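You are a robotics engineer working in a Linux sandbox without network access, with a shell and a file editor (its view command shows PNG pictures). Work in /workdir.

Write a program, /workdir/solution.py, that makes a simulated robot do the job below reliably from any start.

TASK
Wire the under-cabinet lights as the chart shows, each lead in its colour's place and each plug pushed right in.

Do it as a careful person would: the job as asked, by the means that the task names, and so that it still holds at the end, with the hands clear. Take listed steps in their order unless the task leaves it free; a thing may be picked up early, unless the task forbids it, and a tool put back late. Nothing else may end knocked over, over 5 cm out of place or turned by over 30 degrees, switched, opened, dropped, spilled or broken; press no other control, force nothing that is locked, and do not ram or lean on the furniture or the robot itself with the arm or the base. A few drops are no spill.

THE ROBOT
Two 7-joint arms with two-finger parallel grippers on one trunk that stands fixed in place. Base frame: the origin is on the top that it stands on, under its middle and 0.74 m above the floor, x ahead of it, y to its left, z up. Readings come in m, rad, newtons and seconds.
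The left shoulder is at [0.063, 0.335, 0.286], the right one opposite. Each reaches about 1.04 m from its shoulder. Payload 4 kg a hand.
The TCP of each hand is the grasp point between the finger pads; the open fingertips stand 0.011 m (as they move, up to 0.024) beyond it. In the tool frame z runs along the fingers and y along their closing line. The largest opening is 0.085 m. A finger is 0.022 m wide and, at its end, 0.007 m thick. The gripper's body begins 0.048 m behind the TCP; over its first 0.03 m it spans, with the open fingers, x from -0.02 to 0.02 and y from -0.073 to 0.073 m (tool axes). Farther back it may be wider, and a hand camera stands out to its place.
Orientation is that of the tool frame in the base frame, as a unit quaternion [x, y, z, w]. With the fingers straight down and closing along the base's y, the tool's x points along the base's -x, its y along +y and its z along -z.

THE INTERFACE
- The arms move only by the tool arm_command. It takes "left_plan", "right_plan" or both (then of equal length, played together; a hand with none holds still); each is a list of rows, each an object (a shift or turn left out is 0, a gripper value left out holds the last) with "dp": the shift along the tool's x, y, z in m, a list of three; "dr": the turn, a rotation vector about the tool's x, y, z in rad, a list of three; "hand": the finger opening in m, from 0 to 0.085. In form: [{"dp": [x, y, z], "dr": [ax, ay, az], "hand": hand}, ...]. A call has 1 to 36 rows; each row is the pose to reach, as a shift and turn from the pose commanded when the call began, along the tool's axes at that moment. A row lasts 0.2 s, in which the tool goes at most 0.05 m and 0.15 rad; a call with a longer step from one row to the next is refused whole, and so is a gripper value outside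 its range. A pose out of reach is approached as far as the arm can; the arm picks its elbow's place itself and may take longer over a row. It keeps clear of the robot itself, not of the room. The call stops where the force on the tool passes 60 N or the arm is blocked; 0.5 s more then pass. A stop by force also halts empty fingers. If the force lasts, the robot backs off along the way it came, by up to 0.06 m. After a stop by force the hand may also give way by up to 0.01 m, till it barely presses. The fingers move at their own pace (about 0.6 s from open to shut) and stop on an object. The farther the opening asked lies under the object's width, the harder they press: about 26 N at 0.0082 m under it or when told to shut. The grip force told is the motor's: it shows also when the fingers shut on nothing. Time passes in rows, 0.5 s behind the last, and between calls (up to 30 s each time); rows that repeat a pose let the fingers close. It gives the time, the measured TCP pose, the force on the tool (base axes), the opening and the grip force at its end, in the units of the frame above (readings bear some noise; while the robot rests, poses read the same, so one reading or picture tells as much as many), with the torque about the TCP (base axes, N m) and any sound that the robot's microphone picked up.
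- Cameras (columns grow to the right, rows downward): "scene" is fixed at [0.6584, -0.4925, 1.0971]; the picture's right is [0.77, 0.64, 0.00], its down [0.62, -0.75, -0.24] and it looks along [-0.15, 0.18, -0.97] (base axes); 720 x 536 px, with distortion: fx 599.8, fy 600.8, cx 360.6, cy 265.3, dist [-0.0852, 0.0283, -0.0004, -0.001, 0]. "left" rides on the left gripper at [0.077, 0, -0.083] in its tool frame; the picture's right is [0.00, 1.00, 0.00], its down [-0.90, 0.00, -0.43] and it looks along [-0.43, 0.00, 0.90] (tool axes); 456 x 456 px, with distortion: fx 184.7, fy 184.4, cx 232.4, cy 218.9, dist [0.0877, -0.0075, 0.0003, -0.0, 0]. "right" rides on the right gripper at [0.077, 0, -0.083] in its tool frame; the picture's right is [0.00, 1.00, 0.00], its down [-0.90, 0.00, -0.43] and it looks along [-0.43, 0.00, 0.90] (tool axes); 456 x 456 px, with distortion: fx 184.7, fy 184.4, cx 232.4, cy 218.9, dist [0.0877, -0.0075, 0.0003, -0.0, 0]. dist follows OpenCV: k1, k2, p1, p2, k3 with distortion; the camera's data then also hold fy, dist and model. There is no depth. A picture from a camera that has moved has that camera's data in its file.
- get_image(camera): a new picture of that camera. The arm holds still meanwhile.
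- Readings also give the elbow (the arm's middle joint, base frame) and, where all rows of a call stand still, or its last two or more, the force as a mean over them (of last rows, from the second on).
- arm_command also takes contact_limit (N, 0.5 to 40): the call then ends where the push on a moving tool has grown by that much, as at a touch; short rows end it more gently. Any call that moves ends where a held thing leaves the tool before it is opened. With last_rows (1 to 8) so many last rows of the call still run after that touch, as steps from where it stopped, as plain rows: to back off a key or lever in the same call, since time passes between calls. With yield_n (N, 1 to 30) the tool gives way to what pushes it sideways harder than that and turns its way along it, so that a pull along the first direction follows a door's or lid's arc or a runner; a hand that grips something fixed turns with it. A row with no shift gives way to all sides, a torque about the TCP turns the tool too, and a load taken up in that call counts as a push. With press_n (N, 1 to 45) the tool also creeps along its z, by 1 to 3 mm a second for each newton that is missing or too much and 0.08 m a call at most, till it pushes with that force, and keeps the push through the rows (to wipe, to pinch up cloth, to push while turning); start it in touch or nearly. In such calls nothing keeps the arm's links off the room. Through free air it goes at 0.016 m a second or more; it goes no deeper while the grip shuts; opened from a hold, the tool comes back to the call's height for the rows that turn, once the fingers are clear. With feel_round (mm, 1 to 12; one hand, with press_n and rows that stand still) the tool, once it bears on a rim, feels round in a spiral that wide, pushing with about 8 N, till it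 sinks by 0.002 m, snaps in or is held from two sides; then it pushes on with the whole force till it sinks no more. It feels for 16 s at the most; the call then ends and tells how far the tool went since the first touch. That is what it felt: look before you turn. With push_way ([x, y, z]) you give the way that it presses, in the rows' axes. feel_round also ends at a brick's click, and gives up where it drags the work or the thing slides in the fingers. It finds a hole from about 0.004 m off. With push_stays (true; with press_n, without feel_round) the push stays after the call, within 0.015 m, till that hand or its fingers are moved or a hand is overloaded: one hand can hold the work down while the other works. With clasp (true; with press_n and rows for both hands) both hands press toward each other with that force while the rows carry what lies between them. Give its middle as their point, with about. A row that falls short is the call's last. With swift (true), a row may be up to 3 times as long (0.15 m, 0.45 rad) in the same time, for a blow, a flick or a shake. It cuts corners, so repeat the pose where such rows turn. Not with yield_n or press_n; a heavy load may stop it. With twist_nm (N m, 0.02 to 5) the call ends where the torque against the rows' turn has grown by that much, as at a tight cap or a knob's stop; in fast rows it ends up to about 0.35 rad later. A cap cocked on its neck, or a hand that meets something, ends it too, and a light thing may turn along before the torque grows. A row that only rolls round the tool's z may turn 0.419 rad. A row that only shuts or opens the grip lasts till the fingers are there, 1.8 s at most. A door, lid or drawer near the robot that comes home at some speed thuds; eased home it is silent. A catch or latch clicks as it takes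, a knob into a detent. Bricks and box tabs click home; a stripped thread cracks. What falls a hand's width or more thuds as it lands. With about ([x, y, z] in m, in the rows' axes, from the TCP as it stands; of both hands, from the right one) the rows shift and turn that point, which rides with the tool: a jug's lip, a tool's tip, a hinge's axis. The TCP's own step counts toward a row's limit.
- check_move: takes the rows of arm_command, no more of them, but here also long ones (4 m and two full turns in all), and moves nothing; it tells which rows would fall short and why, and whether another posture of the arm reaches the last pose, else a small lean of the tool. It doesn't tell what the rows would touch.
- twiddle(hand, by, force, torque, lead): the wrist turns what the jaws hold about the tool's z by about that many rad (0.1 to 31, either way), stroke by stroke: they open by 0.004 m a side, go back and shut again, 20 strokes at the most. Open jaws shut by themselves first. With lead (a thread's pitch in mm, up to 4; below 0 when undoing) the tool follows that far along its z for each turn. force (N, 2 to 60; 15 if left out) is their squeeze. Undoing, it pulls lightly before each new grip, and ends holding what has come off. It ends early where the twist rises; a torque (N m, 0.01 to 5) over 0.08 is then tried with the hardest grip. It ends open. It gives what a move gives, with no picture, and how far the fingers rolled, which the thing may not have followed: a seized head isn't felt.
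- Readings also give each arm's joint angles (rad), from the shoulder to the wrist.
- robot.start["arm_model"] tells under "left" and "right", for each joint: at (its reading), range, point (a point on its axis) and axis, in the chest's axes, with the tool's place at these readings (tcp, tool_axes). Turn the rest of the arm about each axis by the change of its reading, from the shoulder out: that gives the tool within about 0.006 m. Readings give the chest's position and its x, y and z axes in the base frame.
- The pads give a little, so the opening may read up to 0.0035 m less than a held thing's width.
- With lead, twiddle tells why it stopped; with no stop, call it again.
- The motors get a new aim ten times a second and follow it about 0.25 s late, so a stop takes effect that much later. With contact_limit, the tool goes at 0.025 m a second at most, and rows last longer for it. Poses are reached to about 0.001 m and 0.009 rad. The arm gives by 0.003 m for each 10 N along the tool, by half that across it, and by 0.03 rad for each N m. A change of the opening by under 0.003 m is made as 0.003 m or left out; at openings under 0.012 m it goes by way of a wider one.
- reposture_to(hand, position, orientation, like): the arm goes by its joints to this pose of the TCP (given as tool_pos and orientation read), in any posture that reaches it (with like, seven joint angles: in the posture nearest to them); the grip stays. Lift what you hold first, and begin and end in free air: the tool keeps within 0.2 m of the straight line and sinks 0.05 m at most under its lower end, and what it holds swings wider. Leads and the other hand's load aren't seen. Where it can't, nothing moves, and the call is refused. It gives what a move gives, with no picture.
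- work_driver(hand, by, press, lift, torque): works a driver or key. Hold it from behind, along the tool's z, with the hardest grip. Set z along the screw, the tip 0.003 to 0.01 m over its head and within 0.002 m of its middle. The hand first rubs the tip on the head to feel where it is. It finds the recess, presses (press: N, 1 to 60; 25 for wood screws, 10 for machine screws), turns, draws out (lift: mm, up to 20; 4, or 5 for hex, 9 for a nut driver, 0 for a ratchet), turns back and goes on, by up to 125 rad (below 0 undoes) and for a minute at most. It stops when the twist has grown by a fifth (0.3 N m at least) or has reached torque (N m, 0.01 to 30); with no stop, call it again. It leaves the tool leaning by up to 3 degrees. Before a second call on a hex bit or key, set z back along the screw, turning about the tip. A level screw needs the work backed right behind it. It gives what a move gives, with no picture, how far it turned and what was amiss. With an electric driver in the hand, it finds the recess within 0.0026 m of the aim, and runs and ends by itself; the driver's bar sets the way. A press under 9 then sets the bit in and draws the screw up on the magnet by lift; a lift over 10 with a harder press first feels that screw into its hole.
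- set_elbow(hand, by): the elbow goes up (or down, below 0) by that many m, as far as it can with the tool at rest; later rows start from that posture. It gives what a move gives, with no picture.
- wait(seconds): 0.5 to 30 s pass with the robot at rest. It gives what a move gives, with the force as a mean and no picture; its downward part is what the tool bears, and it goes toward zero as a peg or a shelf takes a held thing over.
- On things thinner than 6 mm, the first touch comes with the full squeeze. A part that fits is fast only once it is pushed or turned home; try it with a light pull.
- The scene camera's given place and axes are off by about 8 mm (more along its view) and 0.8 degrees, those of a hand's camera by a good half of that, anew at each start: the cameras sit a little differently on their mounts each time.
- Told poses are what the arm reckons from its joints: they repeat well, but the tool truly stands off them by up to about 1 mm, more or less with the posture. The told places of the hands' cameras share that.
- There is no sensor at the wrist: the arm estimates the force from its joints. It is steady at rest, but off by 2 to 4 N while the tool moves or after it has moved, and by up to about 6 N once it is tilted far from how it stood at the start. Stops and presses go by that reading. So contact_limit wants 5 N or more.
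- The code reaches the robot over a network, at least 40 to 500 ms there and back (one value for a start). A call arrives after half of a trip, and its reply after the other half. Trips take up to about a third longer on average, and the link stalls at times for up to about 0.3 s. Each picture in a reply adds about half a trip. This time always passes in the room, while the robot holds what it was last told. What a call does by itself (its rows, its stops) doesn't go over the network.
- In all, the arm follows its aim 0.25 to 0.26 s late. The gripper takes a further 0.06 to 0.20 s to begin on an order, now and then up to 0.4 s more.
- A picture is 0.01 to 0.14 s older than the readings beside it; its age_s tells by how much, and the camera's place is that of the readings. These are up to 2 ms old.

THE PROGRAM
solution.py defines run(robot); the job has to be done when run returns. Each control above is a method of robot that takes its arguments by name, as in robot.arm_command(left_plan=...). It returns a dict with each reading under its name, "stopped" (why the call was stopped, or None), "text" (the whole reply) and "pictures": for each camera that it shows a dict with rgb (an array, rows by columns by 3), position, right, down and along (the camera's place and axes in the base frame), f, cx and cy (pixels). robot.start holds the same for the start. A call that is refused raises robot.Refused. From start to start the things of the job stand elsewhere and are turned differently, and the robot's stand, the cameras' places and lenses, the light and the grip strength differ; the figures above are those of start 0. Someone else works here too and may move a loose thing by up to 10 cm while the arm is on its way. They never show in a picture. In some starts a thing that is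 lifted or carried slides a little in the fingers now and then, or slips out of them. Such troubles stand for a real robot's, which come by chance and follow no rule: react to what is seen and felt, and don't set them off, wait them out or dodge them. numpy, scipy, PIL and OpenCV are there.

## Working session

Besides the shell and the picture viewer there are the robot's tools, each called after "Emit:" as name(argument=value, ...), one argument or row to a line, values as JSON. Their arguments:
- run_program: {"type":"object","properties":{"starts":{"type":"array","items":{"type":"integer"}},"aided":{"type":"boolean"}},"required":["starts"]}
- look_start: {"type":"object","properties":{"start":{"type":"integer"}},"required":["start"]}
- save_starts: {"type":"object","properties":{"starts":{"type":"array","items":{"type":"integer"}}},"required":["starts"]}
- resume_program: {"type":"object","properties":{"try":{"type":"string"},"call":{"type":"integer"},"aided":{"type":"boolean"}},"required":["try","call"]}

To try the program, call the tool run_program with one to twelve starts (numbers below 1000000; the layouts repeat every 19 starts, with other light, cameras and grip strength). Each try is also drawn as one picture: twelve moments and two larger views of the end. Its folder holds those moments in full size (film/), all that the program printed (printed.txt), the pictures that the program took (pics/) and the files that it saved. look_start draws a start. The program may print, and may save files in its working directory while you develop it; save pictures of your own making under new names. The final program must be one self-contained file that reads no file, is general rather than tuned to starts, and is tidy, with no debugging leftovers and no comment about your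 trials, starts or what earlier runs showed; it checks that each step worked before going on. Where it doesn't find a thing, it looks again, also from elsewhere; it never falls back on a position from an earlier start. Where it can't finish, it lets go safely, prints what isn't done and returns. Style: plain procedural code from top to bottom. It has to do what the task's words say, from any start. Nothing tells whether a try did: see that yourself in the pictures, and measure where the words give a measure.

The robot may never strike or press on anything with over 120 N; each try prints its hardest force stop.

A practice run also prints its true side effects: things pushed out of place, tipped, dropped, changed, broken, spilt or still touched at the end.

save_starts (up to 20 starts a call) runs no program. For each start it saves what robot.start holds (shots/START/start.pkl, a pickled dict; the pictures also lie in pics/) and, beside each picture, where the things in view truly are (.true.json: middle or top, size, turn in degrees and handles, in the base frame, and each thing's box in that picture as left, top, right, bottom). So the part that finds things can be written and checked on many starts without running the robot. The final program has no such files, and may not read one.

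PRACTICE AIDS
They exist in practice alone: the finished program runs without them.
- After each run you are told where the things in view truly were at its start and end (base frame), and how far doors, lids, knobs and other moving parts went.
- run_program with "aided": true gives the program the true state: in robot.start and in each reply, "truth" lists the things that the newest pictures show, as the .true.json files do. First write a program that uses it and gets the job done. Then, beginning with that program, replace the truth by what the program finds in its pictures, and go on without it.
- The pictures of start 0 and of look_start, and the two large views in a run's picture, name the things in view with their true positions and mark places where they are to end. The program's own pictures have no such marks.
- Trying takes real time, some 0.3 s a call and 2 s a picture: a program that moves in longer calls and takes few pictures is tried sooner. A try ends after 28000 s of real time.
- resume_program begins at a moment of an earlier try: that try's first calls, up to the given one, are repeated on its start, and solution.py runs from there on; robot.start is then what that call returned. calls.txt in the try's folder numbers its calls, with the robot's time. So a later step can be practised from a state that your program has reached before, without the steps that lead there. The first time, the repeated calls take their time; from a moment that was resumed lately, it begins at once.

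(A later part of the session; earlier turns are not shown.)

View /workdir/v/a.png

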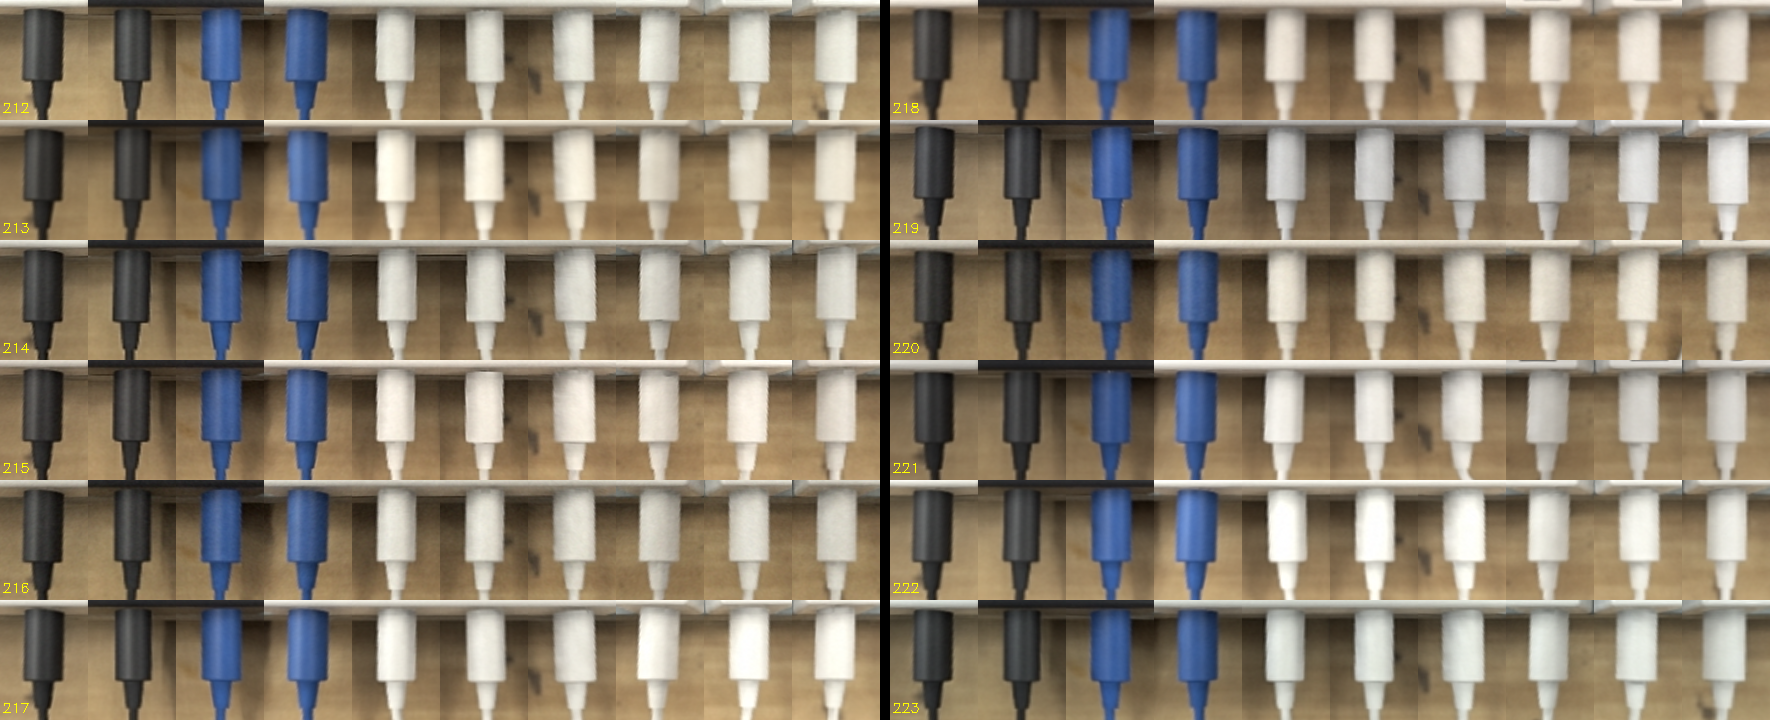

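View /workdir/runs/035_start214/film.png

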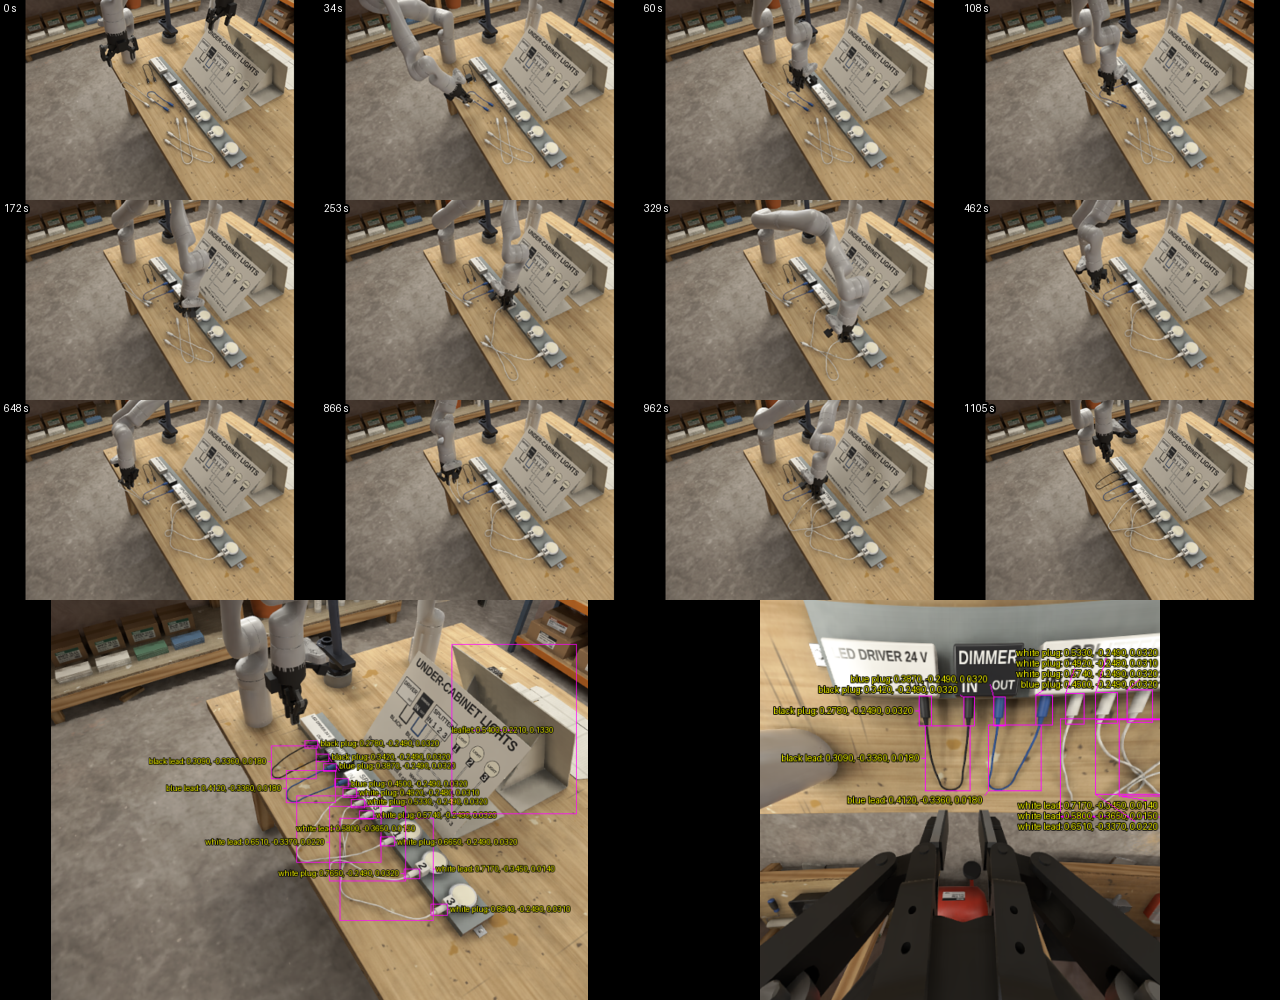

